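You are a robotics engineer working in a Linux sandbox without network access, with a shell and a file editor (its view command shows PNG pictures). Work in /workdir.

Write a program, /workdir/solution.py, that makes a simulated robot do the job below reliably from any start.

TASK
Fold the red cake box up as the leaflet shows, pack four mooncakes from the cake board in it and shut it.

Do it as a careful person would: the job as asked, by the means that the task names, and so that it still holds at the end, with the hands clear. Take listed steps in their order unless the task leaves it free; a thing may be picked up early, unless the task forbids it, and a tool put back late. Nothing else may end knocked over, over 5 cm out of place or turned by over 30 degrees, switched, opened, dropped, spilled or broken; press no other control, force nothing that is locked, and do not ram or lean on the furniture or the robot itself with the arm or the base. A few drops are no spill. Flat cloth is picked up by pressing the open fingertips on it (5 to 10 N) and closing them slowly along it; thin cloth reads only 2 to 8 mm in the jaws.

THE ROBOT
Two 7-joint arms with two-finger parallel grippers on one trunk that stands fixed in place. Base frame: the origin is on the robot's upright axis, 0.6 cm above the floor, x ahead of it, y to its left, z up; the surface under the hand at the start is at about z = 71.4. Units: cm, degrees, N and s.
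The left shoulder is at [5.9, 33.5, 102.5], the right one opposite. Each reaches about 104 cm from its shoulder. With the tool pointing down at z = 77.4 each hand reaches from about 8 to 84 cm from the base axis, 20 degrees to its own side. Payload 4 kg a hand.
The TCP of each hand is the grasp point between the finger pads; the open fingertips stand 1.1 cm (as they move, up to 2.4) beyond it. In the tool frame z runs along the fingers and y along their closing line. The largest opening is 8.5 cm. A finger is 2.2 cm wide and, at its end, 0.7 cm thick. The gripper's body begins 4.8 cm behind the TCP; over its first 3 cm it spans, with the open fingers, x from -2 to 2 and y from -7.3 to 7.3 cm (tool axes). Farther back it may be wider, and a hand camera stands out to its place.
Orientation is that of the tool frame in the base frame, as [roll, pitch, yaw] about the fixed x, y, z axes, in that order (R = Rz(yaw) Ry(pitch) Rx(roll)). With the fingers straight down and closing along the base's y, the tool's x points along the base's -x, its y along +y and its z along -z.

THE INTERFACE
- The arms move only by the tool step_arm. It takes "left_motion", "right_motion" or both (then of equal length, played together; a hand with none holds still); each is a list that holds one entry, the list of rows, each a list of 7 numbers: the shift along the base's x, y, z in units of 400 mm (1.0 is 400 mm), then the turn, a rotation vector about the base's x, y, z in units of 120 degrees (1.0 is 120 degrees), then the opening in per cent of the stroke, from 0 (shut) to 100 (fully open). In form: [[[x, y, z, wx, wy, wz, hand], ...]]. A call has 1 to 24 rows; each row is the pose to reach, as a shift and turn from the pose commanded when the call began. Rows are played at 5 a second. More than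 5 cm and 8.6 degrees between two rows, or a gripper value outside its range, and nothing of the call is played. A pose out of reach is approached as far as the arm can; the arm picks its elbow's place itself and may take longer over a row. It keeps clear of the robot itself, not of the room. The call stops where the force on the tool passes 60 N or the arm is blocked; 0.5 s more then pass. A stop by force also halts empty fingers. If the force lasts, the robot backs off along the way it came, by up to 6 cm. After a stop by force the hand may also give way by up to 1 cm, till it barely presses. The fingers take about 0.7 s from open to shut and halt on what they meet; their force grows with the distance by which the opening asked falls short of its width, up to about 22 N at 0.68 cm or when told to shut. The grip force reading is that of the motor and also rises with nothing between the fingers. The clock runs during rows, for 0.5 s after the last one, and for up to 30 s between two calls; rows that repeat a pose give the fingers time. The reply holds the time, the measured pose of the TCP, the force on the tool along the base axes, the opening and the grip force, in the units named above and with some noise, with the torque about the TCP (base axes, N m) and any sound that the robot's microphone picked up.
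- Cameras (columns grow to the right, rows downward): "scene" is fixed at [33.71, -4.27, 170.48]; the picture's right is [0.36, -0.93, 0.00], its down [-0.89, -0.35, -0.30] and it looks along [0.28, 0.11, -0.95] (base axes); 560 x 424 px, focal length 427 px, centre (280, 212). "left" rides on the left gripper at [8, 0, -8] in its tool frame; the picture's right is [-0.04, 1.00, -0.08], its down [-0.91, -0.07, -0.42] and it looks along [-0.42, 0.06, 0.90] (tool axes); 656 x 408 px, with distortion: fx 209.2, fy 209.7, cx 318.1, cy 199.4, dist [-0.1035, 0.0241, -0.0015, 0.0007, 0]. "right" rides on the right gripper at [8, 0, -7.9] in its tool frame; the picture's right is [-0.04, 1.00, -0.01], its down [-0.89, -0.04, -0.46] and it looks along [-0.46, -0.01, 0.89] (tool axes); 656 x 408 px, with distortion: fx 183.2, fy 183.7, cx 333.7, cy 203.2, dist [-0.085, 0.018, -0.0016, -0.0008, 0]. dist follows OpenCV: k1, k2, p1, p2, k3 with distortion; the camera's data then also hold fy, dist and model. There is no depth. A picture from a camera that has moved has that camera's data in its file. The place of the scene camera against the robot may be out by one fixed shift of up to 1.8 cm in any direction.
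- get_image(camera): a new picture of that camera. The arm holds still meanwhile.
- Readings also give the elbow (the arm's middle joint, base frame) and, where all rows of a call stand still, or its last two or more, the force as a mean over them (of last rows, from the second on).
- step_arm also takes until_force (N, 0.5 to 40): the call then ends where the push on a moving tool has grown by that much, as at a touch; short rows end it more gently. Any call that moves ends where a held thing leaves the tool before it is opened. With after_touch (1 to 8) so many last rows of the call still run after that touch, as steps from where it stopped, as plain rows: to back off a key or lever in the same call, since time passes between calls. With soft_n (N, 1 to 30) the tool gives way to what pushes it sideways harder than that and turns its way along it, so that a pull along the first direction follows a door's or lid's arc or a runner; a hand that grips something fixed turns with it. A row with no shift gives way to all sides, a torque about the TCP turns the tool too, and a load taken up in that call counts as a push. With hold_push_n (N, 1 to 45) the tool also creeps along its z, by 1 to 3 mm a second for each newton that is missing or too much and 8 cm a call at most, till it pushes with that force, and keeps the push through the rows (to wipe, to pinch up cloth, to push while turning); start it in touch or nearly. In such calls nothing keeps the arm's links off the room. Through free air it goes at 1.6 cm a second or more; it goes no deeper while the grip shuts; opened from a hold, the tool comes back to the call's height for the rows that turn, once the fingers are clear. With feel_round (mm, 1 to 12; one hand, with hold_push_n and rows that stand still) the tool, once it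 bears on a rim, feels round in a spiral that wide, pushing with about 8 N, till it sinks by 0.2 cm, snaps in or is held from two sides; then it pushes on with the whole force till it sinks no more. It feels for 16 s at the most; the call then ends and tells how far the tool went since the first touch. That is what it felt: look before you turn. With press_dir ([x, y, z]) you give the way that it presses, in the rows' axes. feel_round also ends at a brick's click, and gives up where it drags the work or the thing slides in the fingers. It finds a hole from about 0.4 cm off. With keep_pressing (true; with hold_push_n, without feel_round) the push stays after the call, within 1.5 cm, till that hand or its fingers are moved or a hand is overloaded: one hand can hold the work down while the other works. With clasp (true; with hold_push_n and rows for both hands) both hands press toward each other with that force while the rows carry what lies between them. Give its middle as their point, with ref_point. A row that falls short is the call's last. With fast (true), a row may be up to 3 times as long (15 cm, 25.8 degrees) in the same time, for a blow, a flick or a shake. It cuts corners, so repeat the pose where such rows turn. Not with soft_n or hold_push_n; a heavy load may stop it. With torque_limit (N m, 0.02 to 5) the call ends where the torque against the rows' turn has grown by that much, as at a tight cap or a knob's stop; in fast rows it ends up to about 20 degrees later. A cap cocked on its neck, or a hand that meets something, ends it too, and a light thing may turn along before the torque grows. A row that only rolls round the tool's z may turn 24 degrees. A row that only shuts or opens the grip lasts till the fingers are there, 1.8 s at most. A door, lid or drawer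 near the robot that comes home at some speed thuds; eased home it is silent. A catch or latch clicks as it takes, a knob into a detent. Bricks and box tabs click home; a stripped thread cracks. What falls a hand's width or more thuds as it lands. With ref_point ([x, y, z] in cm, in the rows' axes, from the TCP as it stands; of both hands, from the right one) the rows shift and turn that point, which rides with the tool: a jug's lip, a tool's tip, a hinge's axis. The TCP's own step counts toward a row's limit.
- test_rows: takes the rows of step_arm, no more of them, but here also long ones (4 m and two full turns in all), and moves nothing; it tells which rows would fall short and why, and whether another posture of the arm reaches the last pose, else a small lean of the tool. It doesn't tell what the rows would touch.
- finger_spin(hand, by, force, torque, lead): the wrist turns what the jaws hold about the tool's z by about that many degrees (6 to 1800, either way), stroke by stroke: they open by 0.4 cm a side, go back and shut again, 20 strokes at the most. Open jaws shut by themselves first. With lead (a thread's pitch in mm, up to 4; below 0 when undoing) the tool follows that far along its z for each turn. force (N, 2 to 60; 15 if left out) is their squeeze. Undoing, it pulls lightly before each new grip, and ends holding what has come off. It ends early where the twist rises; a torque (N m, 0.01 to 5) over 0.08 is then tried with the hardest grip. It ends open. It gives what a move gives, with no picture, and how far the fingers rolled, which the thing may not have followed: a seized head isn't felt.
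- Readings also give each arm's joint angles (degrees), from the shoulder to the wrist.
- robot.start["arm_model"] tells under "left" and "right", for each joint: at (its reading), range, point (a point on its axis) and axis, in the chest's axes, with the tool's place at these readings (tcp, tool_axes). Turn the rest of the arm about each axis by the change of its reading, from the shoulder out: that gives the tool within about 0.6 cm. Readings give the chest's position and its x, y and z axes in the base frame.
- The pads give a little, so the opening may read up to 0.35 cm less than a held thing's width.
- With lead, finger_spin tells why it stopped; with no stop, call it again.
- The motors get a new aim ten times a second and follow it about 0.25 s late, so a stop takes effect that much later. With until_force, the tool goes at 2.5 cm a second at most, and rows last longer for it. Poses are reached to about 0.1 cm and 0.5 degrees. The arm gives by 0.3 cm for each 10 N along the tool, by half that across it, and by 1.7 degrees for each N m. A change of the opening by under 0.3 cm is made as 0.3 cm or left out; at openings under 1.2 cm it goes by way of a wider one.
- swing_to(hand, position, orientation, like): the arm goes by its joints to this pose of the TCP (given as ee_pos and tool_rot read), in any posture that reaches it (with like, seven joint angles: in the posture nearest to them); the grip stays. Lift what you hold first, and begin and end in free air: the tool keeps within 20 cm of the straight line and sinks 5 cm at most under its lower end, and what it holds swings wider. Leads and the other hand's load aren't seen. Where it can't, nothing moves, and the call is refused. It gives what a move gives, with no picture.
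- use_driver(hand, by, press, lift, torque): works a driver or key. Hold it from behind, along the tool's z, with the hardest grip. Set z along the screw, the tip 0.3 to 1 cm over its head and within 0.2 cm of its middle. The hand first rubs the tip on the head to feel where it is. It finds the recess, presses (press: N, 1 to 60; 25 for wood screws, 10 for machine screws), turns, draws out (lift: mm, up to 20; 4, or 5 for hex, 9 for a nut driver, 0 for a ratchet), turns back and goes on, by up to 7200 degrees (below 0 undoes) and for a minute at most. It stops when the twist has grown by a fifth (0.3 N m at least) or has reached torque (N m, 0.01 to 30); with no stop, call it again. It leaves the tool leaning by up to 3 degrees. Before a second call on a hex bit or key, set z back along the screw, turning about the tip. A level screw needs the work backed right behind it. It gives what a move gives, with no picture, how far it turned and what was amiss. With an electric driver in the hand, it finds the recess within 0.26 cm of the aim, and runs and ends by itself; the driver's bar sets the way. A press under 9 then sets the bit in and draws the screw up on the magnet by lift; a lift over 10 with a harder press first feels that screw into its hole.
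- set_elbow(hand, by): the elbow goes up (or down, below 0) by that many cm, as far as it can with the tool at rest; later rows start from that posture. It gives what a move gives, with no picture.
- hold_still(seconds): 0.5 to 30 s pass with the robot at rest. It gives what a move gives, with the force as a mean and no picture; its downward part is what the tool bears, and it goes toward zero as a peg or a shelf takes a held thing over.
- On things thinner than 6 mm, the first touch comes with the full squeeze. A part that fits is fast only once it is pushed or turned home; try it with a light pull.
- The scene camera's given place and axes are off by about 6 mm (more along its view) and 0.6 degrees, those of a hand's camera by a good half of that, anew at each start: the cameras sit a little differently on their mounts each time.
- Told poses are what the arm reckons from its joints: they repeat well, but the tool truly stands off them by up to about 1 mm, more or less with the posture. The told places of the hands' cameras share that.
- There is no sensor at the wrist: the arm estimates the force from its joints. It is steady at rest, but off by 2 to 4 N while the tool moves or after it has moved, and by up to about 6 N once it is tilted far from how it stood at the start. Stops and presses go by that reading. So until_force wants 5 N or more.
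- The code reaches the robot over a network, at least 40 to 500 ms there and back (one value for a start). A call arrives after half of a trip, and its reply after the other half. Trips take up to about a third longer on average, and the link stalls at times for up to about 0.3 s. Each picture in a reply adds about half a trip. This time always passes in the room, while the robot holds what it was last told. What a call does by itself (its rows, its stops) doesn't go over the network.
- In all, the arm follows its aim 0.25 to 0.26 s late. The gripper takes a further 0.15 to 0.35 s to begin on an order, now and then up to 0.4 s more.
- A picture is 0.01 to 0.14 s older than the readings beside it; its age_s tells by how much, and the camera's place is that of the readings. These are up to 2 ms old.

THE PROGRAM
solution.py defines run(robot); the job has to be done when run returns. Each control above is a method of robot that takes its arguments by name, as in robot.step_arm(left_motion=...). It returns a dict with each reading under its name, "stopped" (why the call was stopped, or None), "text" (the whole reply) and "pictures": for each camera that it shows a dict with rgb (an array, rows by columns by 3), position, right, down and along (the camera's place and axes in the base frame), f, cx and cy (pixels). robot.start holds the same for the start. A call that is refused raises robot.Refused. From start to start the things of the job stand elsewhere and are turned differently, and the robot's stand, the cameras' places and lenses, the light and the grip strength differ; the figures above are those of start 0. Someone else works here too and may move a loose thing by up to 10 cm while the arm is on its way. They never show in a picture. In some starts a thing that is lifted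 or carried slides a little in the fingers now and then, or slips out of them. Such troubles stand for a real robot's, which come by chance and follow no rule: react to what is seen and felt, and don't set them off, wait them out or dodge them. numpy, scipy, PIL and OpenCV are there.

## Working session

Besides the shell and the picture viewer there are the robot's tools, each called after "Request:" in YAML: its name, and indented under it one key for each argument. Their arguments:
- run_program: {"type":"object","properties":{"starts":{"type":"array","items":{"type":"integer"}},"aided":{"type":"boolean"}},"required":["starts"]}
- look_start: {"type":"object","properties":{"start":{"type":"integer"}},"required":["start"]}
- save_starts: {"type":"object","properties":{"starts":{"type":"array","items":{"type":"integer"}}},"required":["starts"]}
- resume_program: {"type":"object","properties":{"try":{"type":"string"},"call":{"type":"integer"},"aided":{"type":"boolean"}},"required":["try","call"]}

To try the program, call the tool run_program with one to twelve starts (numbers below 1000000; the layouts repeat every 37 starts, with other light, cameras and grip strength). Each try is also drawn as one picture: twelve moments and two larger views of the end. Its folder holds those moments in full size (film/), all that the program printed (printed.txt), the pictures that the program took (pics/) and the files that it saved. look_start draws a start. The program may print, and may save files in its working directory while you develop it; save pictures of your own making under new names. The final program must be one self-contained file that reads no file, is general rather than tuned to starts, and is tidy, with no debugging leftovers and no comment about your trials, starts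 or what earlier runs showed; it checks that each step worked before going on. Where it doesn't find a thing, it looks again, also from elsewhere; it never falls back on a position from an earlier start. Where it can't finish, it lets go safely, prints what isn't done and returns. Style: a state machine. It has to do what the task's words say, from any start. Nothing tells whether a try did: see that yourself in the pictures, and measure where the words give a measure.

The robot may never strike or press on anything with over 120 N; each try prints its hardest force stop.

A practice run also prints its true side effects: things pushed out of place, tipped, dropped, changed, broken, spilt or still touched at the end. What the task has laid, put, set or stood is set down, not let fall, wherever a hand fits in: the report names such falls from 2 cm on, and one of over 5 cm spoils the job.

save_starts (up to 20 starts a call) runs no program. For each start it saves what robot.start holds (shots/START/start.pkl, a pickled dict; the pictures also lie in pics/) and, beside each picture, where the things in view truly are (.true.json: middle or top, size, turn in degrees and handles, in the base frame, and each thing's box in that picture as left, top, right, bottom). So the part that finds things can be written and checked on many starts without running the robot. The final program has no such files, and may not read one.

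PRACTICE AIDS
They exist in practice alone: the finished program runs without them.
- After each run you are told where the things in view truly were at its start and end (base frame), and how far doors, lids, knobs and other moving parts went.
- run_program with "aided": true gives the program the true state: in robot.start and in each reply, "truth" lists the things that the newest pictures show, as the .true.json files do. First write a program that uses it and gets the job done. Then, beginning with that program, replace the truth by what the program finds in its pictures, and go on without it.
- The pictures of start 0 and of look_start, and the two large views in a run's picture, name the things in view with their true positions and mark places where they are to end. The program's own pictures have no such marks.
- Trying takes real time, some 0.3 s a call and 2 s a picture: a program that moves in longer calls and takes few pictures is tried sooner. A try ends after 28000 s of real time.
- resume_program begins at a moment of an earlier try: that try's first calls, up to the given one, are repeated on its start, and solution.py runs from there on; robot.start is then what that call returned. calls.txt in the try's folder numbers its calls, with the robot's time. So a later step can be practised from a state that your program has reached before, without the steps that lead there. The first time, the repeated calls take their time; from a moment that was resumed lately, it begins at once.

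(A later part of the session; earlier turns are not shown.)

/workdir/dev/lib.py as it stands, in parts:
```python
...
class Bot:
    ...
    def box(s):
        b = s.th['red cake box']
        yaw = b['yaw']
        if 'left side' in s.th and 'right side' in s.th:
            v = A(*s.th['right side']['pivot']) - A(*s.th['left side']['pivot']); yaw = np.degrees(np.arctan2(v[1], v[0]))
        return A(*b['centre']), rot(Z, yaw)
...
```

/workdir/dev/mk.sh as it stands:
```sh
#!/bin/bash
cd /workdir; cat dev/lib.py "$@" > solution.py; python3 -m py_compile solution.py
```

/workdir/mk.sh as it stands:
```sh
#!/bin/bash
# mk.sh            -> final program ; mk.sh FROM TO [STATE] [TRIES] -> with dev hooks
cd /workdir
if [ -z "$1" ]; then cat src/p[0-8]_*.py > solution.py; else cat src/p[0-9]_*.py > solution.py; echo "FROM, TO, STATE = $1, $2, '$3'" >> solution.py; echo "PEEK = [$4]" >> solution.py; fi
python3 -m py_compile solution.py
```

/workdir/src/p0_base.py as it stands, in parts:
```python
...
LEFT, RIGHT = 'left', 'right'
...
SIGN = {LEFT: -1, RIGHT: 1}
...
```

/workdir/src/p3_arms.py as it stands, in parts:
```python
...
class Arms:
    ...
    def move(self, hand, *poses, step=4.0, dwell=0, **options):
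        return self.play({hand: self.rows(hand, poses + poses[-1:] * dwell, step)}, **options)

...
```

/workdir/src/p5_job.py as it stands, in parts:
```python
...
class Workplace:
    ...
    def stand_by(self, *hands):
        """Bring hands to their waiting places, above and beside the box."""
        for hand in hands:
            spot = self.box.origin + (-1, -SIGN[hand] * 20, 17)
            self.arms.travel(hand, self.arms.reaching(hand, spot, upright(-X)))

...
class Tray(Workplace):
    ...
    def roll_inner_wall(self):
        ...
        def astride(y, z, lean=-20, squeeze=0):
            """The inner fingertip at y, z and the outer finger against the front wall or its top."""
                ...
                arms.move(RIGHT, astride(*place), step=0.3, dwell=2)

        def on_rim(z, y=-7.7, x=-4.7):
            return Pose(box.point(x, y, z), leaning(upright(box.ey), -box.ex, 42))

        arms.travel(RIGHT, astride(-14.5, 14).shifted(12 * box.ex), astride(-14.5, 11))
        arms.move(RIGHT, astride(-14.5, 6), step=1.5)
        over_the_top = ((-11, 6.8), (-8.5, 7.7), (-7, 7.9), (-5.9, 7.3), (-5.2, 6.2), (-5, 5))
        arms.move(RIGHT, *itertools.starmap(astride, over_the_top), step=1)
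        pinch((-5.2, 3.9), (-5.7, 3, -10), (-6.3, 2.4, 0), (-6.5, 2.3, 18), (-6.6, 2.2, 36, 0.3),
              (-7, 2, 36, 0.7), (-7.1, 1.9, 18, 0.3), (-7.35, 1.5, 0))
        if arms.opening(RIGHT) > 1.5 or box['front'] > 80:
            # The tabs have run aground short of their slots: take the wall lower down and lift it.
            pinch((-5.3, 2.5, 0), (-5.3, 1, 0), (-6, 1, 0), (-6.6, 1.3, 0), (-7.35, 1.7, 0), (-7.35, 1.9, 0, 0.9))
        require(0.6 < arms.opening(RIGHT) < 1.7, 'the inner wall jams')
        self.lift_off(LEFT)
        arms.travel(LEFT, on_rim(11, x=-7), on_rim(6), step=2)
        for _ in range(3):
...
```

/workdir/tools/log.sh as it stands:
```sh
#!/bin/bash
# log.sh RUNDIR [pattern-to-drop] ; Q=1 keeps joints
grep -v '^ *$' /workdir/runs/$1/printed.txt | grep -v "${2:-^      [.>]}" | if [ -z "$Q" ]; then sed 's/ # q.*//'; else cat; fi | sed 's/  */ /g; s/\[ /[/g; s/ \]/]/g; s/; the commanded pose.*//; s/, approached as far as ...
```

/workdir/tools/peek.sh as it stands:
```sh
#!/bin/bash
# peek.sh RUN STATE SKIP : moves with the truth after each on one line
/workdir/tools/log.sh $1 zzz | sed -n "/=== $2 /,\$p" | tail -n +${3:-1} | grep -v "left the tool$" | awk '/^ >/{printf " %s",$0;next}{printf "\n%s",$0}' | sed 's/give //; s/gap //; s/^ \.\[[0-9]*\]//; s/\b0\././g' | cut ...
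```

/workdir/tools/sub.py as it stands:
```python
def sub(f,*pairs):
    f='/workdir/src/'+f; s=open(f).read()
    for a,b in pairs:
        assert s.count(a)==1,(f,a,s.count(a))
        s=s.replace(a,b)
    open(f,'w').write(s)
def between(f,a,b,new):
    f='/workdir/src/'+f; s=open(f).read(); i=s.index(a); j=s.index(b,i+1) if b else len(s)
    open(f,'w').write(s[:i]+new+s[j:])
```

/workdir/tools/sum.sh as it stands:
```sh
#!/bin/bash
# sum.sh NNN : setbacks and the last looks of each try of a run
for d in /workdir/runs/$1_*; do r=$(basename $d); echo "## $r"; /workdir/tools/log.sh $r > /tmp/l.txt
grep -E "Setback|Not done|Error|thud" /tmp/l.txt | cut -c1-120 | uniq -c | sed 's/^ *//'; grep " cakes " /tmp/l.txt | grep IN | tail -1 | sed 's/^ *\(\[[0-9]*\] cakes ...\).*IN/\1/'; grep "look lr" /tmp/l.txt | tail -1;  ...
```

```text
truly, at the start (base frame, cm): red cake box middle [49.6, 12.0, 71.8], turned -120.0 degrees; mooncake middle [54.3, -21.7, 74.1], turned 136.0 degrees; red cake box inside top [49.8, 12.0, 71.9], turned -120.0 degrees; mooncake middle [44.2, -15.1, 74.1], turned 37.0 degrees; mooncake middle [47.7, -8.4, 74.1], turned 132.0 degrees; mooncake middle [55.2, -12.3, 74.1], turned 113.0 degrees; red cake box left side middle [54.5, 20.6, 71.8], turned to 0.0 degrees (shut 90.0, open 0.0); red cake box left front ear middle [45.3, 25.8, 71.8], turned to -0.0 degrees (shut 90.0, open 0.0); red cake box front wall middle [40.6, 17.1, 71.8], turned to -0.0 degrees (shut 90.0, open 0.0); red cake box wall top middle [38.5, 18.4, 71.8], turned to 0.0 degrees (shut 90.0, open 0.0); red cake box inner wall middle [36.3, 19.6, 71.8], turned to 0.0 degrees (shut 90.0, open 0.0); red cake box left back ear middle [63.4, 15.5, 71.8], turned to 0.0 degrees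 (shut 90.0, open 0.0); red cake box back wall middle [58.6, 6.9, 71.8], turned to -0.0 degrees (shut 90.0, open 0.0); red cake box right side middle [44.8, 3.5, 71.8], turned to 0.0 degrees (shut 90.0, open 0.0); cake board middle [51.4, -13.7, 72.2], turned 69.0 degrees; red cake box right front ear middle [35.6, 8.7, 71.8], turned to -0.0 degrees (shut 90.0, open 0.0)
truly, at the end (base frame, cm): red cake box middle [46.0, 12.0, 71.8], turned -86.0 degrees; red cake box inside top [46.1, 12.0, 71.9], turned -86.0 degrees; cake board middle [51.4, -13.7, 72.2], turned 69.0 degrees; red cake box right lid wing middle [46.9, 4.9, 74.5], turned to 92.5 degrees (shut 90.0, open 0.0); red cake box left lid wing middle [45.9, 19.1, 74.5], turned to 92.8 degrees (shut 90.0, open 0.0); red cake box right side middle [46.5, 4.4, 73.9], turned to 91.3 degrees (shut 90.0, open 0.0); red cake box left side middle [45.4, 19.6, 73.9], turned to 90.1 degrees (shut 90.0, open 0.0); red cake box lid middle [46.7, 12.0, 76.1], turned to 92.5 degrees (shut 90.0, open 0.0); red cake box wall top middle [38.1, 11.4, 76.1], turned to 89.9 degrees (shut 90.0, open 0.0); red cake box lid flap middle [39.0, 11.5, 74.5], turned to 86.8 degrees (shut 90.0, open 0.0); red cake box inner wall middle [38.5, 11.5, 73.9], turned to 89.2 degrees (shut 90.0, open 0.0); red cake box front wall middle [37.8, 11.4, 73.9], turned to 89.3 degrees (shut 90.0, open 0.0); red cake box back wall middle [54.2, 12.5, 73.9], turned to 87.0 degrees (shut 90.0, open 0.0)
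truly, parts that move: red cake box left side turns from 90 (shut) to 0 (open) degrees: 0 at the start, 0 to 152.4 on the way, 90.1 at the end; red cake box left front ear turns from 90 (shut) to 0 (open) degrees: -0 at the start, -51.1 to 158.4 on the way, 89.5 at the end; red cake box front wall turns from 90 (shut) to 0 (open) degrees: -0 at the start, -0.1 to 90.7 on the way, 89.3 at the end; red cake box wall top turns from 90 (shut) to 0 (open) degrees: 0 at the start, 0 to 93.7 on the way, 89.9 at the end; red cake box inner wall turns from 90 (shut) to 0 (open) degrees: 0 at the start, 0 to 135.4 on the way, 89.2 at the end; red cake box left back ear turns from 90 (shut) to 0 (open) degrees: 0 at the start, -51 to 159.3 on the way, 89.3 at the end; red cake box back wall turns from 90 (shut) to 0 (open) degrees: -0 at the start, -0.6 to 90.6 on the way, 87 at the end; red cake box right side turns from 90 (shut) to 0 (open) degrees: 0 at the start, 0 to 153.7 on the way, 91.3 at the end

start 11: the program ran to its end; ended at 935 s after 452 calls; force stops 0; side effects: none; picture: runs/062_start11/film.png
truly, at the start (base frame, cm): red cake box middle [53.3, 16.3, 72.3], turned -91.0 degrees; mooncake middle [64.0, -17.1, 74.5], turned -116.0 degrees; red cake box inside top [53.5, 16.3, 72.5], turned -91.0 degrees; mooncake middle [65.9, -2.5, 74.5], turned 49.0 degrees; mooncake middle [58.3, -6.7, 74.5], turned 165.0 degrees; mooncake middle [70.2, -9.5, 74.5], turned 50.0 degrees; red cake box front wall middle [43.0, 16.5, 72.3], turned to -0.0 degrees (shut 90.0, open 0.0); red cake box right side middle [53.2, 6.5, 72.3], turned to 0.0 degrees (shut 90.0, open 0.0); red cake box left side middle [53.5, 26.2, 72.3], turned to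 0.0 degrees (shut 90.0, open 0.0); red cake box wall top middle [40.5, 16.5, 72.3], turned to -0.0 degrees (shut 90.0, open 0.0); red cake box back wall middle [63.7, 16.2, 72.3], turned to -0.0 degrees (shut 90.0, open 0.0); red cake box right front ear middle [42.7, 6.7, 72.3], turned to -0.0 degrees (shut 90.0, open 0.0); red cake box left front ear middle [43.0, 26.3, 72.3], turned to -0.0 degrees (shut 90.0, open 0.0); red cake box inner wall middle [38.1, 16.6, 72.3], turned to 0.0 degrees (shut 90.0, open 0.0); red cake box right back ear middle [63.5, 6.4, 72.3], turned to 0.0 degrees (shut 90.0, open 0.0); red cake box left back ear middle [63.7, 26.0, 72.3], turned to 0.0 degrees (shut 90.0, open 0.0)
truly, at the end (base frame, cm): red cake box middle [60.5, 15.6, 72.3], turned -97.0 degrees; mooncake middle [64.0, -17.1, 74.5], turned -116.0 degrees; red cake box inside top [60.7, 15.6, 72.5], turned -97.0 degrees; mooncake middle [65.9, -2.5, 74.5], turned 49.0 degrees; mooncake middle [58.3, -6.7, 74.5], turned 165.0 degrees; mooncake middle [70.2, -9.5, 74.5], turned 50.0 degrees; cake board middle [64.3, -9.6, 72.7], turned 121.0 degrees; red cake box right side middle [59.5, 7.6, 74.4], turned to 79.4 degrees (shut 90.0, open 0.0); red cake box left side middle [61.5, 23.4, 74.5], turned to 85.1 degrees (shut 90.0, open 0.0); red cake box right back ear middle [67.6, 9.0, 74.9], turned to 90.1 degrees (shut 90.0, open 0.0); red cake box left front ear middle [53.4, 21.7, 74.7], turned to 90.0 degrees (shut 90.0, open 0.0); red cake box right front ear middle [52.1, 11.2, 74.9], turned to 89.9 degrees (shut 90.0, open 0.0); red cake box left back ear middle [69.1, 20.0, 74.7], turned to 87.2 degrees (shut 90.0, open 0.0); red cake box inner wall middle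 [49.4, 17.0, 76.4], turned to 29.3 degrees (shut 90.0, open 0.0); red cake box wall top middle [48.4, 17.1, 74.2], turned to 68.4 degrees (shut 90.0, open 0.0); red cake box front wall middle [50.4, 16.9, 73.1], turned to 20.4 degrees (shut 90.0, open 0.0)
truly, parts that move: red cake box front wall turns from 90 (shut) to 0 (open) degrees: -0 at the start, -0.1 to 99.1 on the way, 20.4 at the end; red cake box right side turns from 90 (shut) to 0 (open) degrees: 0 at the start, 0 to 149.7 on the way, 79.4 at the end; red cake box left side turns from 90 (shut) to 0 (open) degrees: 0 at the start, 0 to 146.6 on the way, 85.1 at the end; red cake box wall top turns from 90 (shut) to 0 (open) degrees: -0 at the start, -0 to 115.6 on the way, 68.4 at the end; red cake box back wall turns from 90 (shut) to 0 (open) degrees: -0 at the start, -0.2 to 0.1 on the way, -0 at the end; red cake box right front ear turns from 90 (shut) to 0 (open) degrees: -0 at the start, -40.9 to 156.7 on the way, 89.9 at the end; red cake box left front ear turns from 90 (shut) to 0 (open) degrees: -0 at the start, -27.9 to 156.7 on the way, 90 at the end; red cake box inner wall turns from 90 (shut) to 0 (open) degrees: 0 at the start, 0 to 57.5 on the way, 29.3 at the end

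start 12: the program ran to its end; ended at 729 s after 381 calls; force stops 1, the hardest at 64 N; side effects: none; picture: runs/062_start12/film.png
truly, at the start (base frame, cm): red cake box middle [57.6, 6.1, 72.7], turned -15.0 degrees; mooncake middle [47.4, -28.0, 75.0], turned -114.0 degrees; red cake box inside top [57.7, 6.3, 72.8], turned -15.0 degrees; mooncake middle [47.7, -18.0, 75.0], turned -52.0 degrees; mooncake middle [56.9, -23.0, 75.0], turned 100.0 degrees; mooncake middle [55.1, -30.3, 75.0], turned -92.0 degrees; cake board middle [52.7, -25.0, 73.1], turned -93.0 degrees; red cake box left side middle [48.1, 8.6, 72.7], turned to 0.0 degrees (shut 90.0, open 0.0); red cake box left front ear middle [45.5, -1.6, 72.7], turned to -0.0 degrees (shut 90.0, open 0.0); red cake box front wall middle [55.0, -3.9, 72.7], turned to -0.0 degrees (shut 90.0, open 0.0); red cake box wall top middle [54.4, -6.3, 72.7], turned to -0.0 degrees (shut 90.0, open 0.0); red cake box left back ear middle [50.8, 18.5, 72.7], turned to 0.0 degrees (shut 90.0, open 0.0); red cake box inner wall middle [53.8, -8.7, 72.7], turned to 0.0 degrees (shut 90.0, open 0.0); red cake box back wall middle [60.2, 16.1, 72.7], turned to -0.0 degrees (shut 90.0, open 0.0); red cake box right side middle [67.1, 3.6, 72.7], turned to 0.0 degrees (shut 90.0, open 0.0); red cake box right front ear middle [64.5, -6.5, 72.7], turned to -0.0 degrees (shut 90.0, open 0.0)
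truly, at the end (base frame, cm): red cake box middle [52.4, 4.5, 72.7], turned -98.0 degrees; mooncake middle [47.4, -28.0, 75.0], turned -114.0 degrees; red cake box inside top [52.5, 4.4, 72.9], turned -98.0 degrees; mooncake middle [47.7, -18.0, 75.0], turned -52.0 degrees; mooncake middle [56.9, -23.0, 75.0], turned 100.0 degrees; mooncake middle [55.1, -30.3, 75.0], turned -92.0 degrees; red cake box right side middle [51.3, -3.2, 74.9], turned to 88.1 degrees (shut 90.0, open 0.0); red cake box left side middle [53.4, 12.2, 74.9], turned to 84.7 degrees (shut 90.0, open 0.0); cake board middle [52.7, -25.0, 73.1], turned -93.0 degrees; red cake box right back ear middle [59.4, -1.8, 74.9], turned to 90.3 degrees (shut 90.0, open 0.0); red cake box left front ear middle [45.3, 10.6, 75.1], turned to 88.8 degrees (shut 90.0, open 0.0); red cake box right front ear middle [44.0, 0.6, 74.9], turned to 90.8 degrees (shut 90.0, open 0.0); red cake box inner wall middle [43.7, 5.7, 77.8], turned to 41.6 degrees (shut 90.0, open 0.0); red cake box left back ear middle [61.2, 8.7, 75.1], turned to 82.1 degrees (shut 90.0, open 0.0); red cake box wall top middle [41.8, 5.9, 76.4], turned to 55.8 degrees (shut 90.0, open 0.0); red cake box front wall middle [43.0, 5.8, 74.4], turned to 52.0 degrees (shut 90.0, open 0.0)
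truly, parts that move: red cake box left side turns from 90 (shut) to 0 (open) degrees: 0 at the start, 0 to 146.6 on the way, 84.7 at the end; red cake box left front ear turns from 90 (shut) to 0 (open) degrees: -0 at the start, -27.9 to 157 on the way, 88.8 at the end; red cake box front wall turns from 90 (shut) to 0 (open) degrees: -0 at the start, -0.1 to 91.7 on the way, 52 at the end; red cake box wall top turns from 90 (shut) to 0 (open) degrees: -0 at the start, -0 to 97.4 on the way, 55.8 at the end; red cake box left back ear turns from 90 (shut) to 0 (open) degrees: 0 at the start, -27.9 to 158 on the way, 82.1 at the end; red cake box inner wall turns from 90 (shut) to 0 (open) degrees: 0 at the start, 0 to 76.5 on the way, 41.6 at the end; red cake box back wall turns from 90 (shut) to 0 (open) degrees: -0 at the start, -0.2 to 0.3 on the way, -0 at the end; red cake box right side turns from 90 (shut) to 0 (open) degrees: 0 at the start, 0 to 153.2 on the way, 88.1 at the end

start 25: the program ran to its end; ended at 869 s after 465 calls; force stops 0; side effects: none; picture: runs/062_start25/film.png
truly, at the start (base frame, cm): red cake box middle [51.5, 2.8, 73.0], turned -93.0 degrees; mooncake middle [48.3, -29.9, 75.3], turned 56.0 degrees; red cake box inside top [51.6, 2.8, 73.2], turned -93.0 degrees; mooncake middle [58.2, -24.0, 75.3], turned -143.0 degrees; mooncake middle [53.5, -19.5, 75.3], turned 38.0 degrees; mooncake middle [58.4, -32.4, 75.3], turned -10.0 degrees; red cake box front wall middle [41.1, 3.4, 73.0], turned to -0.0 degrees (shut 90.0, open 0.0); red cake box left front ear middle [41.5, 13.2, 73.0], turned to -0.0 degrees (shut 90.0, open 0.0); red cake box wall top middle [38.7, 3.5, 73.0], turned to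 0.0 degrees (shut 90.0, open 0.0); red cake box left side middle [52.0, 12.6, 73.0], turned to 0.0 degrees (shut 90.0, open 0.0); red cake box inner wall middle [36.2, 3.7, 73.0], turned to 0.0 degrees (shut 90.0, open 0.0); red cake box right front ear middle [40.4, -6.4, 73.0], turned to -0.0 degrees (shut 90.0, open 0.0); red cake box right side middle [50.9, -7.0, 73.0], turned to 0.0 degrees (shut 90.0, open 0.0); red cake box back wall middle [61.8, 2.2, 73.0], turned to -0.0 degrees (shut 90.0, open 0.0); red cake box left back ear middle [62.3, 12.0, 73.0], turned to 0.0 degrees (shut 90.0, open 0.0); cake board middle [55.5, -25.5, 73.5], turned 78.0 degrees
truly, at the end (base frame, cm): red cake box middle [47.8, 7.8, 73.0], turned -87.0 degrees; red cake box inside top [47.9, 7.8, 73.2], turned -87.0 degrees; red cake box left lid wing middle [47.8, 14.9, 75.6], turned to 92.7 degrees (shut 90.0, open 0.0); red cake box left side middle [47.4, 15.4, 75.2], turned to 90.3 degrees (shut 90.0, open 0.0); red cake box right side middle [48.2, 0.2, 75.2], turned to 91.4 degrees (shut 90.0, open 0.0); red cake box right lid wing middle [48.6, 0.7, 75.6], turned to 92.7 degrees (shut 90.0, open 0.0); cake board middle [55.5, -25.5, 73.5], turned 78.0 degrees; red cake box lid middle [48.5, 7.8, 77.2], turned to 93.6 degrees (shut 90.0, open 0.0); red cake box wall top middle [39.9, 7.4, 77.3], turned to 86.1 degrees (shut 90.0, open 0.0); red cake box lid flap middle [40.8, 7.4, 75.4], turned to 85.9 degrees (shut 90.0, open 0.0); red cake box inner wall middle [40.3, 7.4, 75.2], turned to 92.9 degrees (shut 90.0, open 0.0); red cake box front wall middle [39.6, 7.4, 75.2], turned to 89.3 degrees (shut 90.0, open 0.0); red cake box back wall middle [56.0, 8.2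, 75.2], turned to 87.1 degrees (shut 90.0, open 0.0)
truly, parts that move: red cake box front wall turns from 90 (shut) to 0 (open) degrees: -0 at the start, -0.1 to 90.7 on the way, 89.3 at the end; red cake box left front ear turns from 90 (shut) to 0 (open) degrees: -0 at the start, -60.6 to 156.6 on the way, 89.5 at the end; red cake box wall top turns from 90 (shut) to 0 (open) degrees: 0 at the start, 0 to 89.9 on the way, 86.1 at the end; red cake box left side turns from 90 (shut) to 0 (open) degrees: 0 at the start, 0 to 155.1 on the way, 90.3 at the end; red cake box inner wall turns from 90 (shut) to 0 (open) degrees: 0 at the start, 0 to 137.9 on the way, 92.9 at the end; red cake box right front ear turns from 90 (shut) to 0 (open) degrees: -0 at the start, -57.8 to 156.7 on the way, 89.6 at the end; red cake box right side turns from 90 (shut) to 0 (open) degrees: 0 at the start, 0 to 154.3 on the way, 91.4 at the end; red cake box back wall turns from 90 (shut) to 0 (open) degrees: -0 at the start, -0.7 to 90.6 on the way, 87.1 at the end

start 29: the program ran to its end; ended at 853 s after 462 calls; force stops 0; side effects: none; picture: runs/062_start29/film.png
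truly, at the start (base frame, cm): red cake box middle [47.2, 11.0, 72.1], turned -122.0 degrees; mooncake middle [50.2, -21.8, 74.5], turned -88.0 degrees; red cake box inside top [47.3, 10.9, 72.3], turned -122.0 degrees; mooncake middle [41.6, -17.9, 74.5], turned 126.0 degrees; mooncake middle [42.0, -10.7, 74.5], turned -123.0 degrees; mooncake middle [50.4, -12.6, 74.5], turned 114.0 degrees; red cake box back wall middle [55.9, 5.5, 72.1], turned to -0.0 degrees (shut 90.0, open 0.0); red cake box left side middle [52.4, 19.3, 72.1], turned to 0.0 degrees (shut 90.0, open 0.0); red cake box left back ear middle [61.1, 13.8, 72.1], turned to 0.0 degrees (shut 90.0, open 0.0); red cake box right side middle [41.9, 2.7, 72.1], turned to 0.0 degrees (shut 90.0, open 0.0); red cake box right back ear middle [50.6, -2.8, 72.1], turned to 0.0 degrees (shut 90.0, open 0.0); red cake box front wall middle [38.4, 16.5, 72.1], turned to -0.0 degrees (shut 90.0, open 0.0); red cake box left front ear middle [43.5, 24.9, 72.1], turned to -0.0 degrees (shut 90.0, open 0.0); red cake box lid middle [64.2, 0.2, 72.1], turned to 0.0 degrees (shut 90.0, open 0.0); red cake box left lid wing middle [69.1, 7.6, 72.1], turned to 0.0 degrees (shut 90.0, open 0.0); red cake box wall top middle [36.3, 17.9, 72.1], turned to -0.0 degrees (shut 90.0, open 0.0)
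truly, at the end (base frame, cm): red cake box inside top [46.1, 10.9, 72.3], turned -81.0 degrees; cake board middle [45.1, -15.1, 72.6], turned -4.0 degrees; red cake box left side middle [44.7, 18.4, 74.3], turned to 89.7 degrees (shut 90.0, open 0.0); red cake box left lid wing middle [45.3, 17.9, 74.6], turned to 92.6 degrees (shut 90.0, open 0.0); red cake box right side middle [47.2, 3.3, 74.3], turned to 89.3 degrees (shut 90.0, open 0.0); red cake box right lid wing middle [47.5, 3.8, 74.6], turned to 91.8 degrees (shut 90.0, open 0.0); red cake box wall top middle [38.2, 9.6, 76.5], turned to 86.6 degrees (shut 90.0, open 0.0); red cake box lid middle [46.6, 10.9, 76.3], turned to 94.0 degrees (shut 90.0, open 0.0); red cake box lid flap middle [39.0, 9.7, 74.4], turned to 85.6 degrees (shut 90.0, open 0.0); red cake box inner wall middle [38.6, 9.6, 74.3], turned to 92.5 degrees (shut 90.0, open 0.0); red cake box front wall middle [37.9, 9.5, 74.3], turned to 89.3 degrees (shut 90.0, open 0.0); red cake box back wall middle [54.1, 12.1, 74.3], turned to 87.2 degrees (shut 90.0, open 0.0)
truly, parts that move: red cake box back wall turns from 90 (shut) to 0 (open) degrees: -0 at the start, -0.5 to 90.6 on the way, 87.2 at the end; red cake box left side turns from 90 (shut) to 0 (open) degrees: 0 at the start, 0 to 153.6 on the way, 89.7 at the end; red cake box left back ear turns from 90 (shut) to 0 (open) degrees: 0 at the start, -55 to 158.9 on the way, 89.5 at the end; red cake box right side turns from 90 (shut) to 0 (open) degrees: 0 at the start, 0 to 155.3 on the way, 89.3 at the end; red cake box right back ear turns from 90 (shut) to 0 (open) degrees: 0 at the start, -61.1 to 158.7 on the way, 89.6 at the end; red cake box front wall turns from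 90 (shut) to 0 (open) degrees: -0 at the start, -0 to 90.7 on the way, 89.3 at the end; red cake box left front ear turns from 90 (shut) to 0 (open) degrees: -0 at the start, -55 to 158.5 on the way, 89.5 at the end; red cake box lid turns from 90 (shut) to 0 (open) degrees: 0 at the start, -1.1 to 94 on the way, 94 at the end

start 35: the program ran to its end; ended at 1134 s after 509 calls; force stops 0; side effects: none; picture: runs/062_start35/film.png
truly, at the start (base frame, cm): red cake box middle [55.9, 13.0, 72.1], turned -87.0 degrees; mooncake middle [65.6, -8.8, 74.5], turned 91.0 degrees; red cake box inside top [56.0, 13.0, 72.2], turned -87.0 degrees; mooncake middle [78.0, -14.1, 74.5], turned -144.0 degrees; mooncake middle [74.3, -6.9, 74.5], turned -25.0 degrees; mooncake middle [71.5, -15.6, 74.5], turned -174.0 degrees; red cake box left side middle [55.4, 22.8, 72.1], turned to 0.0 degrees (shut 90.0, open 0.0); red cake box left front ear middle [44.8, 22.2, 72.1], turned to -0.0 degrees (shut 90.0, open 0.0); red cake box front wall middle [45.5, 12.4, 72.1], turned to -0.0 degrees (shut 90.0, open 0.0); red cake box wall top middle [43.1, 12.3, 72.1], turned to 0.0 degrees (shut 90.0, open 0.0); red cake box inner wall middle [40.6, 12.2, 72.1], turned to 0.0 degrees (shut 90.0, open 0.0); red cake box left back ear middle [65.6, 23.3, 72.1], turned to 0.0 degrees (shut 90.0, open 0.0); red cake box back wall middle [66.2, 13.5, 72.1], turned to -0.0 degrees (shut 90.0, open 0.0); red cake box right side middle [56.4, 3.2, 72.1], turned to 0.0 degrees (shut 90.0, open 0.0); red cake box right front ear middle [45.9, 2.6, 72.1], turned to -0.0 degrees (shut 90.0, open 0.0); cake board middle [73.5, -10.6, 72.6], turned -165.0 degrees
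truly, at the end (base frame, cm): red cake box middle [51.1, 9.1, 72.1], turned -80.0 degrees; red cake box inside top [51.3, 9.1, 72.2], turned -80.0 degrees; red cake box left lid wing middle [50.3, 16.1, 74.6], turned to 93.4 degrees (shut 90.0, open 0.0); red cake box left side middle [49.8, 16.6, 74.3], turned to 90.8 degrees (shut 90.0, open 0.0); red cake box right side middle [52.5, 1.5, 74.3], turned to 90.6 degrees (shut 90.0, open 0.0); red cake box right lid wing middle [52.8, 2.1, 74.6], turned to 92.6 degrees (shut 90.0, open 0.0); red cake box wall top middle [43.4, 7.7, 76.4], turned to 85.6 degrees (shut 90.0, open 0.0); red cake box lid middle [51.8, 9.2, 76.3], turned to 93.7 degrees (shut 90.0, open 0.0); red cake box lid flap middle [44.2, 7.8, 74.5], turned to 85.8 degrees (shut 90.0, open 0.0); red cake box inner wall middle [43.8, 7.7, 74.3], turned to 93.4 degrees (shut 90.0, open 0.0); red cake box front wall middle [43.1, 7.6, 74.3], turned to 89.3 degrees (shut 90.0, open 0.0); red cake box back wall middle [59.3, 10.5, 74.3], turned to 87.1 degrees (shut 90.0, open 0.0); cake board middle [73.5, -10.6, 72.6], turned -165.0 degrees
truly, parts that move: red cake box left side turns from 90 (shut) to 0 (open) degrees: 0 at the start, 0 to 154.9 on the way, 90.8 at the end; red cake box left front ear turns from 90 (shut) to 0 (open) degrees: -0 at the start, -59.6 to 156.5 on the way, 89.6 at the end; red cake box front wall turns from 90 (shut) to 0 (open) degrees: -0 at the start, -0.1 to 90.7 on the way, 89.3 at the end; red cake box wall top turns from 90 (shut) to 0 (open) degrees: 0 at the start, 0 to 89.3 on the way, 85.6 at the end; red cake box inner wall turns from 90 (shut) to 0 (open) degrees: 0 at the start, 0 to 140.5 on the way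, 93.4 at the end; red cake box left back ear turns from 90 (shut) to 0 (open) degrees: 0 at the start, -59.6 to 159.1 on the way, 89.4 at the end; red cake box back wall turns from 90 (shut) to 0 (open) degrees: -0 at the start, -0.5 to 90.7 on the way, 87.1 at the end; red cake box right side turns from 90 (shut) to 0 (open) degrees: 0 at the start, 0 to 155.8 on the way, 90.6 at the end
```

```bash
cd /workdir; W=130 tools/sum.sh 062 | grep -v "look\|cakes 4" | cut -c1-110; tools/peek.sh 062_start5 3 1 | head -22; tools/log.sh 062_start5 | grep '!!' | cut -c1-200 | head -4
```

```text
## 062_start0
## 062_start10
## 062_start11
2 Setback at "fold one side up": the left side is not up
1 Setback at "roll the inner wall in": the inner wall has not locked
1 Setback at "roll the inner wall in": the inner wall jams
3 Setback at "roll the inner wall in": the inner wall has not locked
1 Not done: roll the inner wall in; make room for the lid; raise the lid; fold the left wing in; fold the righ
## 062_start12
1 Setback at "roll the inner wall in": the inner wall jams
1 Setback at "roll the inner wall in": the inner wall has not locked
1 Setback at "roll the inner wall in": stopped in row 2 (right hand): the force on the tool passed its limit a
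2 Setback at "roll the inner wall in": the inner wall has not locked
1 Not done: roll the inner wall in; make room for the lid; raise the lid; fold the left wing in; fold the righ
## 062_start2
1 Setback at "fold the other side up": the right side is not up
## 062_start25
## 062_start29
## 062_start3
1 Setback at "fold the right wing in": the right wing is not folded in
## 062_start35
## 062_start4
1 Setback at "fold one side up": the left side is not up
## 062_start5
5 Setback at "turn the box to the hands": the wall is not between the fingers
1 Not done: turn the box to the hands; fold the other side up; fold the right front ear in; fold the right bac
## 062_start7
1 Setback at "fold one side up": the left side is not up

=== 3 fold one side up (after call 29)
 l [-.1 20.1 17.1] [.01 .03 .09] .0 34.9
 r [-.1 -. 12.] [-.07 -.01 -.] .0 34.2
 [32] look l [62.2 16.8 2.4] err [.09 .23] .4 ag [.95] 
 r [-.1 . .9] [-.06 .03 -.07] .0 34.3
 r [.4 .4 .4] [.35 .34 1.9] .0 34.1
 [35] look l [62.6 17.2 2.4] err [.1 .21] .4 ag [.96] 
 l [13.9 -. 1.2] [-.05 -.04 .13] .0 34.6
 l [13.9 . .] [.04 .02 .22] .0 35.2
 l [13.1 -. -.] [.04 -.03 .06] .0 34.8
 l [12.5 .3 .5] [1. .29 .54] .0 33.1
 r [-.3 .3 .4] [-.38 .65 1.9] .0 34.2
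 l [10. -.1 2.8] [.01 -.09 .04] .0 34.8
 l [14.1 -. 3.3] [-.03 -.04 .02] .0 34.6
 r [.2 .3 .4] [.62 .61 1.88] .0 34.9
 l [14.3 . .4] [-.02 .04 -.01] .0 34.7
 l [5.3 -. 1.2] [-.01 -.02 .06] .0 34.7
 l [15.8 -.1 9.3] [.05 -.09 .14] .0 35.0
 r [-.4 -.4 .9] [-.01 -. .02] .0 34.6
 r [-.5 -.4 11.9] [-.05 -.02 -.05] .0 34.5
 l [-.2 20. 17.] [-.04 -.03 .01] .0 34.5
 [10] !! stopped in row 14 (left hand): the force on the tool changed by as much as was asked
```

```bash
cd /workdir && for r in 11 12; do echo "## $r"; tools/log.sh 062_start$r | sed -n '/=== 3 /,/=== 12/p' | grep "look lr" | sed 's/look lr.*ag \[[^]]*\]//' | tr '\n' ';'; echo; tools/peek.sh 062_start$r 12 1 | sed -n '11,27p' | sed 's/ r \[[^ ]* //' | tr '\n' '|'; echo; tools/log.sh 062_start$r | sed -n '/=== 12/,$p' | grep "look lr\|Setb" | sed 's/look lr.*ag \[[^]]*\]//; s/Setback at "roll the inner wall in"//' | cut -c1-80 | tr '\n' ';'; echo; done; echo "## 2";  tools/peek.sh 062_start2 12 1 | sed -n '8,27p' | sed 's/ r \[[^ ]* //' | tr '\n' '|'
```

```text
## 11
 [50]  LS=1/0 LFE=1/0 LBE=0/0 ; [56]  LS=1/0 LFE=1/0 LBE=-0/0 ; [79]  LS=3/2 LFE=1/0 LBE=0/0 ; [85]  LS=3/2 LFE=1/0 LBE=0/0 ; [108]  LS=83/85 LFE=-8/-12 LBE=-4/-12 ; [122]  ; [146]  RS=85/86 RFE=-21/-18 RBE=-19/-18 ; [167]  RS=86/87 RFE=90/90 ; [187]  RS=86/87 RBE=90/90 ; [208]  LS=83/85 LFE=91/90 ; [229]  LS=83/85 LBE=91/90 ; [242]  ; [270]  fr=48/48 in=16/18 ;
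-6.6 5.3] [-.04 .08 .65] 3.6 .4|-6.7 5.] [-.22 . 1.32] 3.4 6.3|-6.3 4.9] [-.18 .68 1.8] 2.44 3.3|-6.2 5.] [-.26 1.01 2.25] 2.11 4.7|-7.3 4.6] [-.31 .37 1.66] 2.56 4.0|-7.3 4.3] [-.2 .35 1.01] 2.6 2.9|-7.8 4.4] [-.18 .21 1.31] 1.88 4.6|-7.9 4.4] [-.27 .12 1.91] 1.83 5.6|-7.4 4.5] [-.45 .38 2.67] 1.25 11.0| l [-1.4 .9 .7] [.01 -.08 -.21] .0 34.9| l [-1.3 .9 11.8] [.03 -.08 -.17] .0 34.6| l [-4.7 -7.8 5.8] [.01 -.07 -.23] .0 34.6| l [-4.7 -7.7 6.] [-.05 -. -.05] .0 34.1| l [-4.7 -7.4 4.9] [.02 -.16 .6] .0 35.0| l [-4.7 -7.3 4.9] [.01 -.14 1.68] .0 34.5| l [-4.7 -7.3 4.9] [.01 -.13 1.68] .0 34.2|-7.3 2.9] [-.51 .53 .83] 3.36 6.4|
 [306]  fr=81/46 ri=6/58 in=72/28 ;: the inner wall has not locked; [312]  fr=56/46 ri=2/58 in=96/28 ;: the inner wall jams; [344]  fr=34/14 ri=3/64 in=71/29 RS=91/78 ; [376]  fr=35/14 ri=6/54 in=49/25 RS=91/78 ;: the inner wall has not locked; [382]  fr=36/14 ri=5/54 in=48/25 RS=91/78 ; [413]  fr=35/14 ri=6/54 in=50/25 RS=91/78 ;: the inner wall has not locked; [419]  fr=35/14 ri=6/54 in=49/25 RS=91/78 ; [450]  fr=37/20 ri=7/68 in=75/29 RS=91/79 ;: the inner wall has not locked;
## 12
 [51]  LS=86/nan LFE=4/nan LBE=2/-12 ; [64]  LFE=4/-12 LBE=2/-12 ; [87]  LFE=4/-12 LBE=2/-12 RS=86/88 RFE=-25/-26 RBE=-23/-26 ; [107]  LFE=4/-12 LBE=2/-12 RS=86/88 RFE=93/91 ; [127]  LFE=4/-12 LBE=2/-12 RS=86/88 RBE=91/90 ; [149]  LS=86/84 LFE=90/89 LBE=2/-12 ; [170]  LS=86/85 LBE=91/90 ; [197]  fr=39/45 in=55/41 ;
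-7.1 5.3] [-.07 -.4 .6] 3.77 6.8|-7.1 4.4] [-.27 -.36 .76] 3.54 5.9|-6.8 3.7] [-.28 .2 .62] 2.55 50.3|-7.1 3.4] [-.28 .16 .69] 2.55 31.9|-7.3 3.4] [-.14 .29 .45] 2.48 .5|-7.4 3.3] [.05 .3 .03] 2.52 1.5|-7.5 3.] [.01 .45 .01] 1.6 1.6|-7.2 3.] [.03 .81 .53] 1.6 .8|-6.7 2.9] [-.03 1.11 1.06] 1.6 36.3|-6.7 3.] [-.04 .08 .19] 3.13 .0|-6.5 2.1] [-.12 .3 .75] 3.2 .6|-6.5 2.] [-.14 .6 .66] 3.03 56.9|-6.6 2.] [-.12 .78 .43] 3.03 56.6|-7. 2.3] [.02 .75 .27] 3.03 56.5|-7.2 2.4] [.06 .61 .2] 3.03 57.4|Setback at "roll the inner wall in": the inner wall jams|-6.9 2.8] [.07 .88 .5] 3.91 .1|
: the inner wall jams; [231]  fr=53/52 ri=30/56 in=69/42 LBE=91/82 ; [268]  fr=55/52 ri=29/56 in=70/42 LBE=91/82 ;: the inner wall has not locked; [274]  fr=58/52 ri=3/56 in=94/42 LBE=91/82 ;: stopped in row 2 (right hand): the force on the tool passed its limit at 64 N ; [302]  fr=58/52 ri=3/56 in=93/42 LBE=91/82 ; [337]  fr=54/52 ri=30/56 in=70/42 LBE=91/82 ;: the inner wall has not locked; [343]  fr=58/52 ri=3/56 in=94/42 LBE=91/82 ; [379]  fr=56/52 ri=4/56 in=94/42 LBE=91/82 ;: the inner wall has not locked;
## 2
 [231] look18.1 -86.3] err [-.16 .22] .2 ag [.9] |-16.1 10.8] [.1 .1 .13] 3.6 .1|-16.3 10.5] [.05 -.07 -.15] 3.6 .1|-16.3 5.6] [.05 -.11 -.13] 3.6 .1|-6.8 4.9] [-.02 -.13 .18] 3.65 1.3|-6.9 3.9] [-.05 -.14 .25] 3.48 2.5|-7.1 3.2] [-.07 -.1 .14] 2.75 2.5|-7.4 2.9] [-.05 -.11 .17] 2.08 3.8|-7.6 3.] [.07 .07 .08] 2.55 3.9|-7.6 3.6] [-.04 .04 .28] 2.67 5.8|-7.8 3.7] [-.04 .25 .67] 2.12 8.4|-7.8 3.3] [-.2 .19 .77] 1.85 6.0|-7.8 2.8] [-.28 .05 .95] 1.32 12.5| l [-1.2 1.5 .7] [-.02 -.01 -.18] .0 25.9| l [-1.1 1.6 11.7] [.09 .06 -.25] .0 25.8| l [-4.6 -7.7 5.8] [.07 -. -.21] .0 25.4| l [-4.8 -7.7 6.] [-.04 .02 -.03] .0 25.9| l [-4.8 -7.2 5.] [-.08 .04 .7] .0 25.3| l [-4.7 -7.2 4.9] [-.06 .04 1.57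] .0 25.6| l [-4.7 -7.2 4.9] [-.06 .04 1.68] .0 26.2|
```

```bash
cd /workdir && grep -m1 "=== 12 " runs/062_start11/printed.txt runs/062_start12/printed.txt; ./mk.sh 0 0 "062_start11:12:12,062_start12:12:12,058_start2:12:12" 12,20; tools/log.sh 062_start5 | grep "look" | sed -n '4,7p'; python3 tools/ov.py 062_start5 $(tools/log.sh 062_start5 | grep -m1 "look lr" | sed 's/^ *\[\([0-9]*\)\].*/\1/')
```

```text
runs/062_start11/printed.txt:=== 12 roll the inner wall in (after call 270)
runs/062_start12/printed.txt:=== 12 roll the inner wall in (after call 197)
 [52] look lr [61.4 16.7 2.2] err [0.03 0.17] 0.1 ag [0.8 0.93] RS=75/nan RFE=-2/0 RBE=-2/nan 
 [55] look l [61.5 16.8 2.2] err [0.1 0.26] 0.2 ag [0.9] RS=75/0 
 [61] look l [61.5 16.9 2.4] err [0.13 0.38] 0.4 ag [0.92] RS=75/0 
 [67] look l [61.6 16.8 2.3] err [0.18 0.21] 0.3 ag [0.91] RS=75/0 
```

View /workdir/v/a.png

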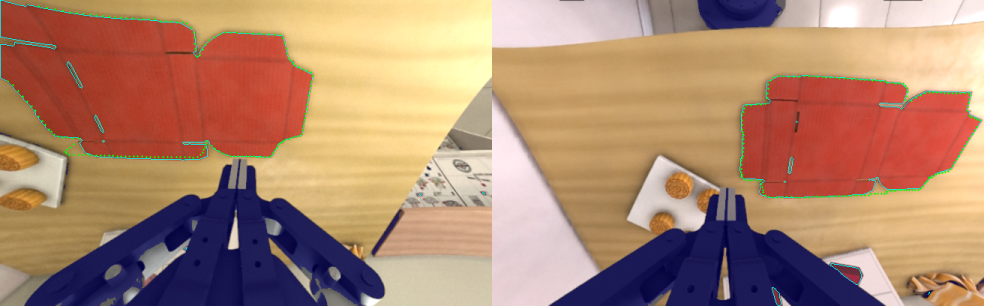

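```bash
cd /workdir && cat > /tmp/e.py <<'E'
exec(open('/workdir/tools/sub.py').read())
sub('p5_job.py',('''        """Bring hands to their waiting places, above and beside the box."""
        for hand in hands:
            spot = self.box.origin + (-1, -SIGN[hand] * 20, 17)
''','''        """Bring hands to their waiting places, from which they see each wall at different slants."""
        for hand in hands:
            ahead = 9 * self.box.ex[0] ** 2 if hand == RIGHT else 0
            spot = self.box.origin + (ahead - 1, -SIGN[hand] * 20, 17)
'''),
("        arms.move(RIGHT, *itertools.starmap(astride, over_the_top), step=1)\n","        for p in over_the_top: arms.move(RIGHT, astride(*p), step=1)\n"))
E
python3 /tmp/e.py; ./mk.sh 0 0 "062_start11:12:12,062_start12:12:12,058_start2:12:12" 12,20
```

```text
(no output)
```

Request:
resume_program:
  try: "062_start12"
  call: 197
  aided: true

```text
start 12: the program ran to its end; ended at 432 s after 55 calls; force stops 0; side effects: cake box is still touched; cake box inner is still touched; cake box roll is still touched; picture: runs/063_start12/film.png
truly, at the start (base frame, cm): red cake box middle [57.6, 6.1, 72.7], turned -15.0 degrees; mooncake middle [47.4, -28.0, 75.0], turned -114.0 degrees; red cake box inside top [57.7, 6.3, 72.8], turned -15.0 degrees; mooncake middle [47.7, -18.0, 75.0], turned -52.0 degrees; mooncake middle [56.9, -23.0, 75.0], turned 100.0 degrees; mooncake middle [55.1, -30.3, 75.0], turned -92.0 degrees; cake board middle [52.7, -25.0, 73.1], turned -93.0 degrees; red cake box left side middle [48.1, 8.6, 72.7], turned to 0.0 degrees (shut 90.0, open 0.0); red cake box left front ear middle [45.5, -1.6, 72.7], turned to -0.0 degrees (shut 90.0, open 0.0); red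 cake box front wall middle [55.0, -3.9, 72.7], turned to -0.0 degrees (shut 90.0, open 0.0); red cake box wall top middle [54.4, -6.3, 72.7], turned to -0.0 degrees (shut 90.0, open 0.0); red cake box left back ear middle [50.8, 18.5, 72.7], turned to 0.0 degrees (shut 90.0, open 0.0); red cake box inner wall middle [53.8, -8.7, 72.7], turned to 0.0 degrees (shut 90.0, open 0.0); red cake box back wall middle [60.2, 16.1, 72.7], turned to -0.0 degrees (shut 90.0, open 0.0); red cake box right side middle [67.1, 3.6, 72.7], turned to 0.0 degrees (shut 90.0, open 0.0); red cake box right front ear middle [64.5, -6.5, 72.7], turned to -0.0 degrees (shut 90.0, open 0.0)
truly, at the end (base frame, cm): red cake box middle [50.8, 6.4, 72.7], turned -83.0 degrees; mooncake middle [47.4, -28.0, 75.0], turned -114.0 degrees; red cake box inside top [50.9, 6.4, 72.8], turned -83.0 degrees; mooncake middle [47.7, -18.0, 75.0], turned -52.0 degrees; mooncake middle [56.9, -23.0, 75.0], turned 100.0 degrees; mooncake middle [55.1, -30.3, 75.0], turned -92.0 degrees; red cake box wall top middle [42.8, 5.4, 77.0], turned to 86.0 degrees (shut 90.0, open 0.0); red cake box inner wall middle [44.3, 5.6, 75.3], turned to 62.3 degrees (shut 90.0, open 0.0); red cake box right front ear middle [43.6, 0.5, 74.9], turned to 89.4 degrees (shut 90.0, open 0.0); red cake box front wall middle [42.6, 5.4, 74.9], turned to 87.3 degrees (shut 90.0, open 0.0); red cake box left back ear middle [58.1, 12.6, 74.8], turned to 84.3 degrees (shut 90.0, open 0.0); red cake box left side middle [49.8, 14.0, 74.9], turned to 89.8 degrees (shut 90.0, open 0.0); red cake box back wall middle [61.0, 7.7, 72.7], turned to 0.0 degrees (shut 90.0, open 0.0); red cake box right side middle [51.7, -1.2, 74.9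], turned to 89.9 degrees (shut 90.0, open 0.0); red cake box right back ear middle [59.2, 2.2, 74.8], turned to 90.4 degrees (shut 90.0, open 0.0); red cake box lid middle [70.7, 8.9, 72.7], turned to -0.1 degrees (shut 90.0, open 0.0)
truly, parts that move: red cake box left side turns from 90 (shut) to 0 (open) degrees: 0 at the start, 0 to 146.6 on the way, 89.8 at the end; red cake box left front ear turns from 90 (shut) to 0 (open) degrees: -0 at the start, -27.9 to 157 on the way, 89 at the end; red cake box front wall turns from 90 (shut) to 0 (open) degrees: -0 at the start, -0.1 to 91.7 on the way, 87.3 at the end; red cake box wall top turns from 90 (shut) to 0 (open) degrees: -0 at the start, -0 to 96.5 on the way, 86 at the end; red cake box left back ear turns from 90 (shut) to 0 (open) degrees: 0 at the start, -27.9 to 158 on the way, 84.3 at the end; red cake box inner wall turns from 90 (shut) to 0 (open) degrees: 0 at the start, 0 to 76.5 on the way, 62.3 at the end; red cake box back wall turns from 90 (shut) to 0 (open) degrees: -0 at the start, -0 to 0.3 on the way, 0 at the end; red cake box right side turns from 90 (shut) to 0 (open) degrees: 0 at the start, 0 to 153.2 on the way, 89.9 at the end
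```

Request:
resume_program:
  try: "062_start11"
  call: 270
  aided: true

```text
start 11: the program ran to its end; ended at 638 s after 62 calls; force stops 0; side effects: none; picture: runs/064_start11/film.png
truly, at the start (base frame, cm): red cake box middle [53.3, 16.3, 72.3], turned -91.0 degrees; mooncake middle [64.0, -17.1, 74.5], turned -116.0 degrees; red cake box inside top [53.5, 16.3, 72.5], turned -91.0 degrees; mooncake middle [65.9, -2.5, 74.5], turned 49.0 degrees; mooncake middle [58.3, -6.7, 74.5], turned 165.0 degrees; mooncake middle [70.2, -9.5, 74.5], turned 50.0 degrees; red cake box front wall middle [43.0, 16.5, 72.3], turned to -0.0 degrees (shut 90.0, open 0.0); red cake box right side middle [53.2, 6.5, 72.3], turned to 0.0 degrees (shut 90.0, open 0.0); red cake box left side middle [53.5, 26.2, 72.3], turned to 0.0 degrees (shut 90.0, open 0.0); red cake box wall top middle [40.5, 16.5, 72.3], turned to -0.0 degrees (shut 90.0, open 0.0); red cake box back wall middle [63.7, 16.2, 72.3], turned to -0.0 degrees (shut 90.0, open 0.0); red cake box right front ear middle [42.7, 6.7, 72.3], turned to -0.0 degrees (shut 90.0, open 0.0); red cake box left front ear middle [43.0, 26.3, 72.3], turned to -0.0 degrees (shut 90.0, open 0.0); red cake box inner wall middle [38.1, 16.6, 72.3], turned to 0.0 degrees (shut 90.0, open 0.0); red cake box right back ear middle [63.5, 6.4, 72.3], turned to 0.0 degrees (shut 90.0, open 0.0); red cake box left back ear middle [63.7, 26.0, 72.3], turned to 0.0 degrees (shut 90.0, open 0.0)
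truly, at the end (base frame, cm): red cake box middle [54.8, 15.9, 72.3], turned -89.0 degrees; mooncake middle [64.0, -17.1, 74.5], turned -116.0 degrees; red cake box inside top [55.0, 15.9, 72.5], turned -89.0 degrees; mooncake middle [65.9, -2.5, 74.5], turned 49.0 degrees; mooncake middle [58.3, -6.7, 74.5], turned 165.0 degrees; mooncake middle [70.2, -9.5, 74.5], turned 50.0 degrees; red cake box left side middle [54.7, 23.6, 74.5], turned to 89.2 degrees (shut 90.0, open 0.0); red cake box right side middle [54.9, 8.2, 74.5], turned to 89.2 degrees (shut 90.0, open 0.0); cake board middle [64.3, -9.6, 72.7], turned 121.0 degrees; red cake box left front ear middle [46.9, 20.7, 74.5], turned to 89.5 degrees (shut 90.0, open 0.0); red cake box left back ear middle [62.5, 21.3, 74.5], turned to 90.1 degrees (shut 90.0, open 0.0); red cake box right back ear middle [62.7, 10.8, 74.5], turned to 90.2 degrees (shut 90.0, open 0.0); red cake box wall top middle [46.9, 15.8, 76.6], turned to 89.8 degrees (shut 90.0, open 0.0); red cake box front wall middle [46.6, 15.8, 74.5], turned to 89.3 degrees (shut 90.0, open 0.0); red cake box back wall middle [65.1, 16.1, 72.3], turned to -0.0 degrees (shut 90.0, open 0.0); red cake box left lid wing middle [75.0, 25.1, 72.3], turned to 0.0 degrees (shut 90.0, open 0.0)
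truly, parts that move: red cake box front wall turns from 90 (shut) to 0 (open) degrees: -0 at the start, -0.1 to 91 on the way, 89.3 at the end; red cake box right side turns from 90 (shut) to 0 (open) degrees: 0 at the start, 0 to 149.7 on the way, 89.2 at the end; red cake box left side turns from 90 (shut) to 0 (open) degrees: 0 at the start, 0 to 146.6 on the way, 89.2 at the end; red cake box wall top turns from 90 (shut) to 0 (open) degrees: -0 at the start, -0 to 93.7 on the way, 89.8 at the end; red cake box back wall turns from 90 (shut) to 0 (open) degrees: -0 at the start, -0.2 to 0.1 on the way, -0 at the end; red cake box right front ear turns from 90 (shut) to 0 (open) degrees: -0 at the start, -40.9 to 156.7 on the way, 89.5 at the end; red cake box left front ear turns from 90 (shut) to 0 (open) degrees: -0 at the start, -27.9 to 156.7 on the way, 89.5 at the end; red cake box inner wall turns from 90 (shut) to 0 (open) degrees: 0 at the start, 0 to 105.4 on the way, 89.2 at the end
```

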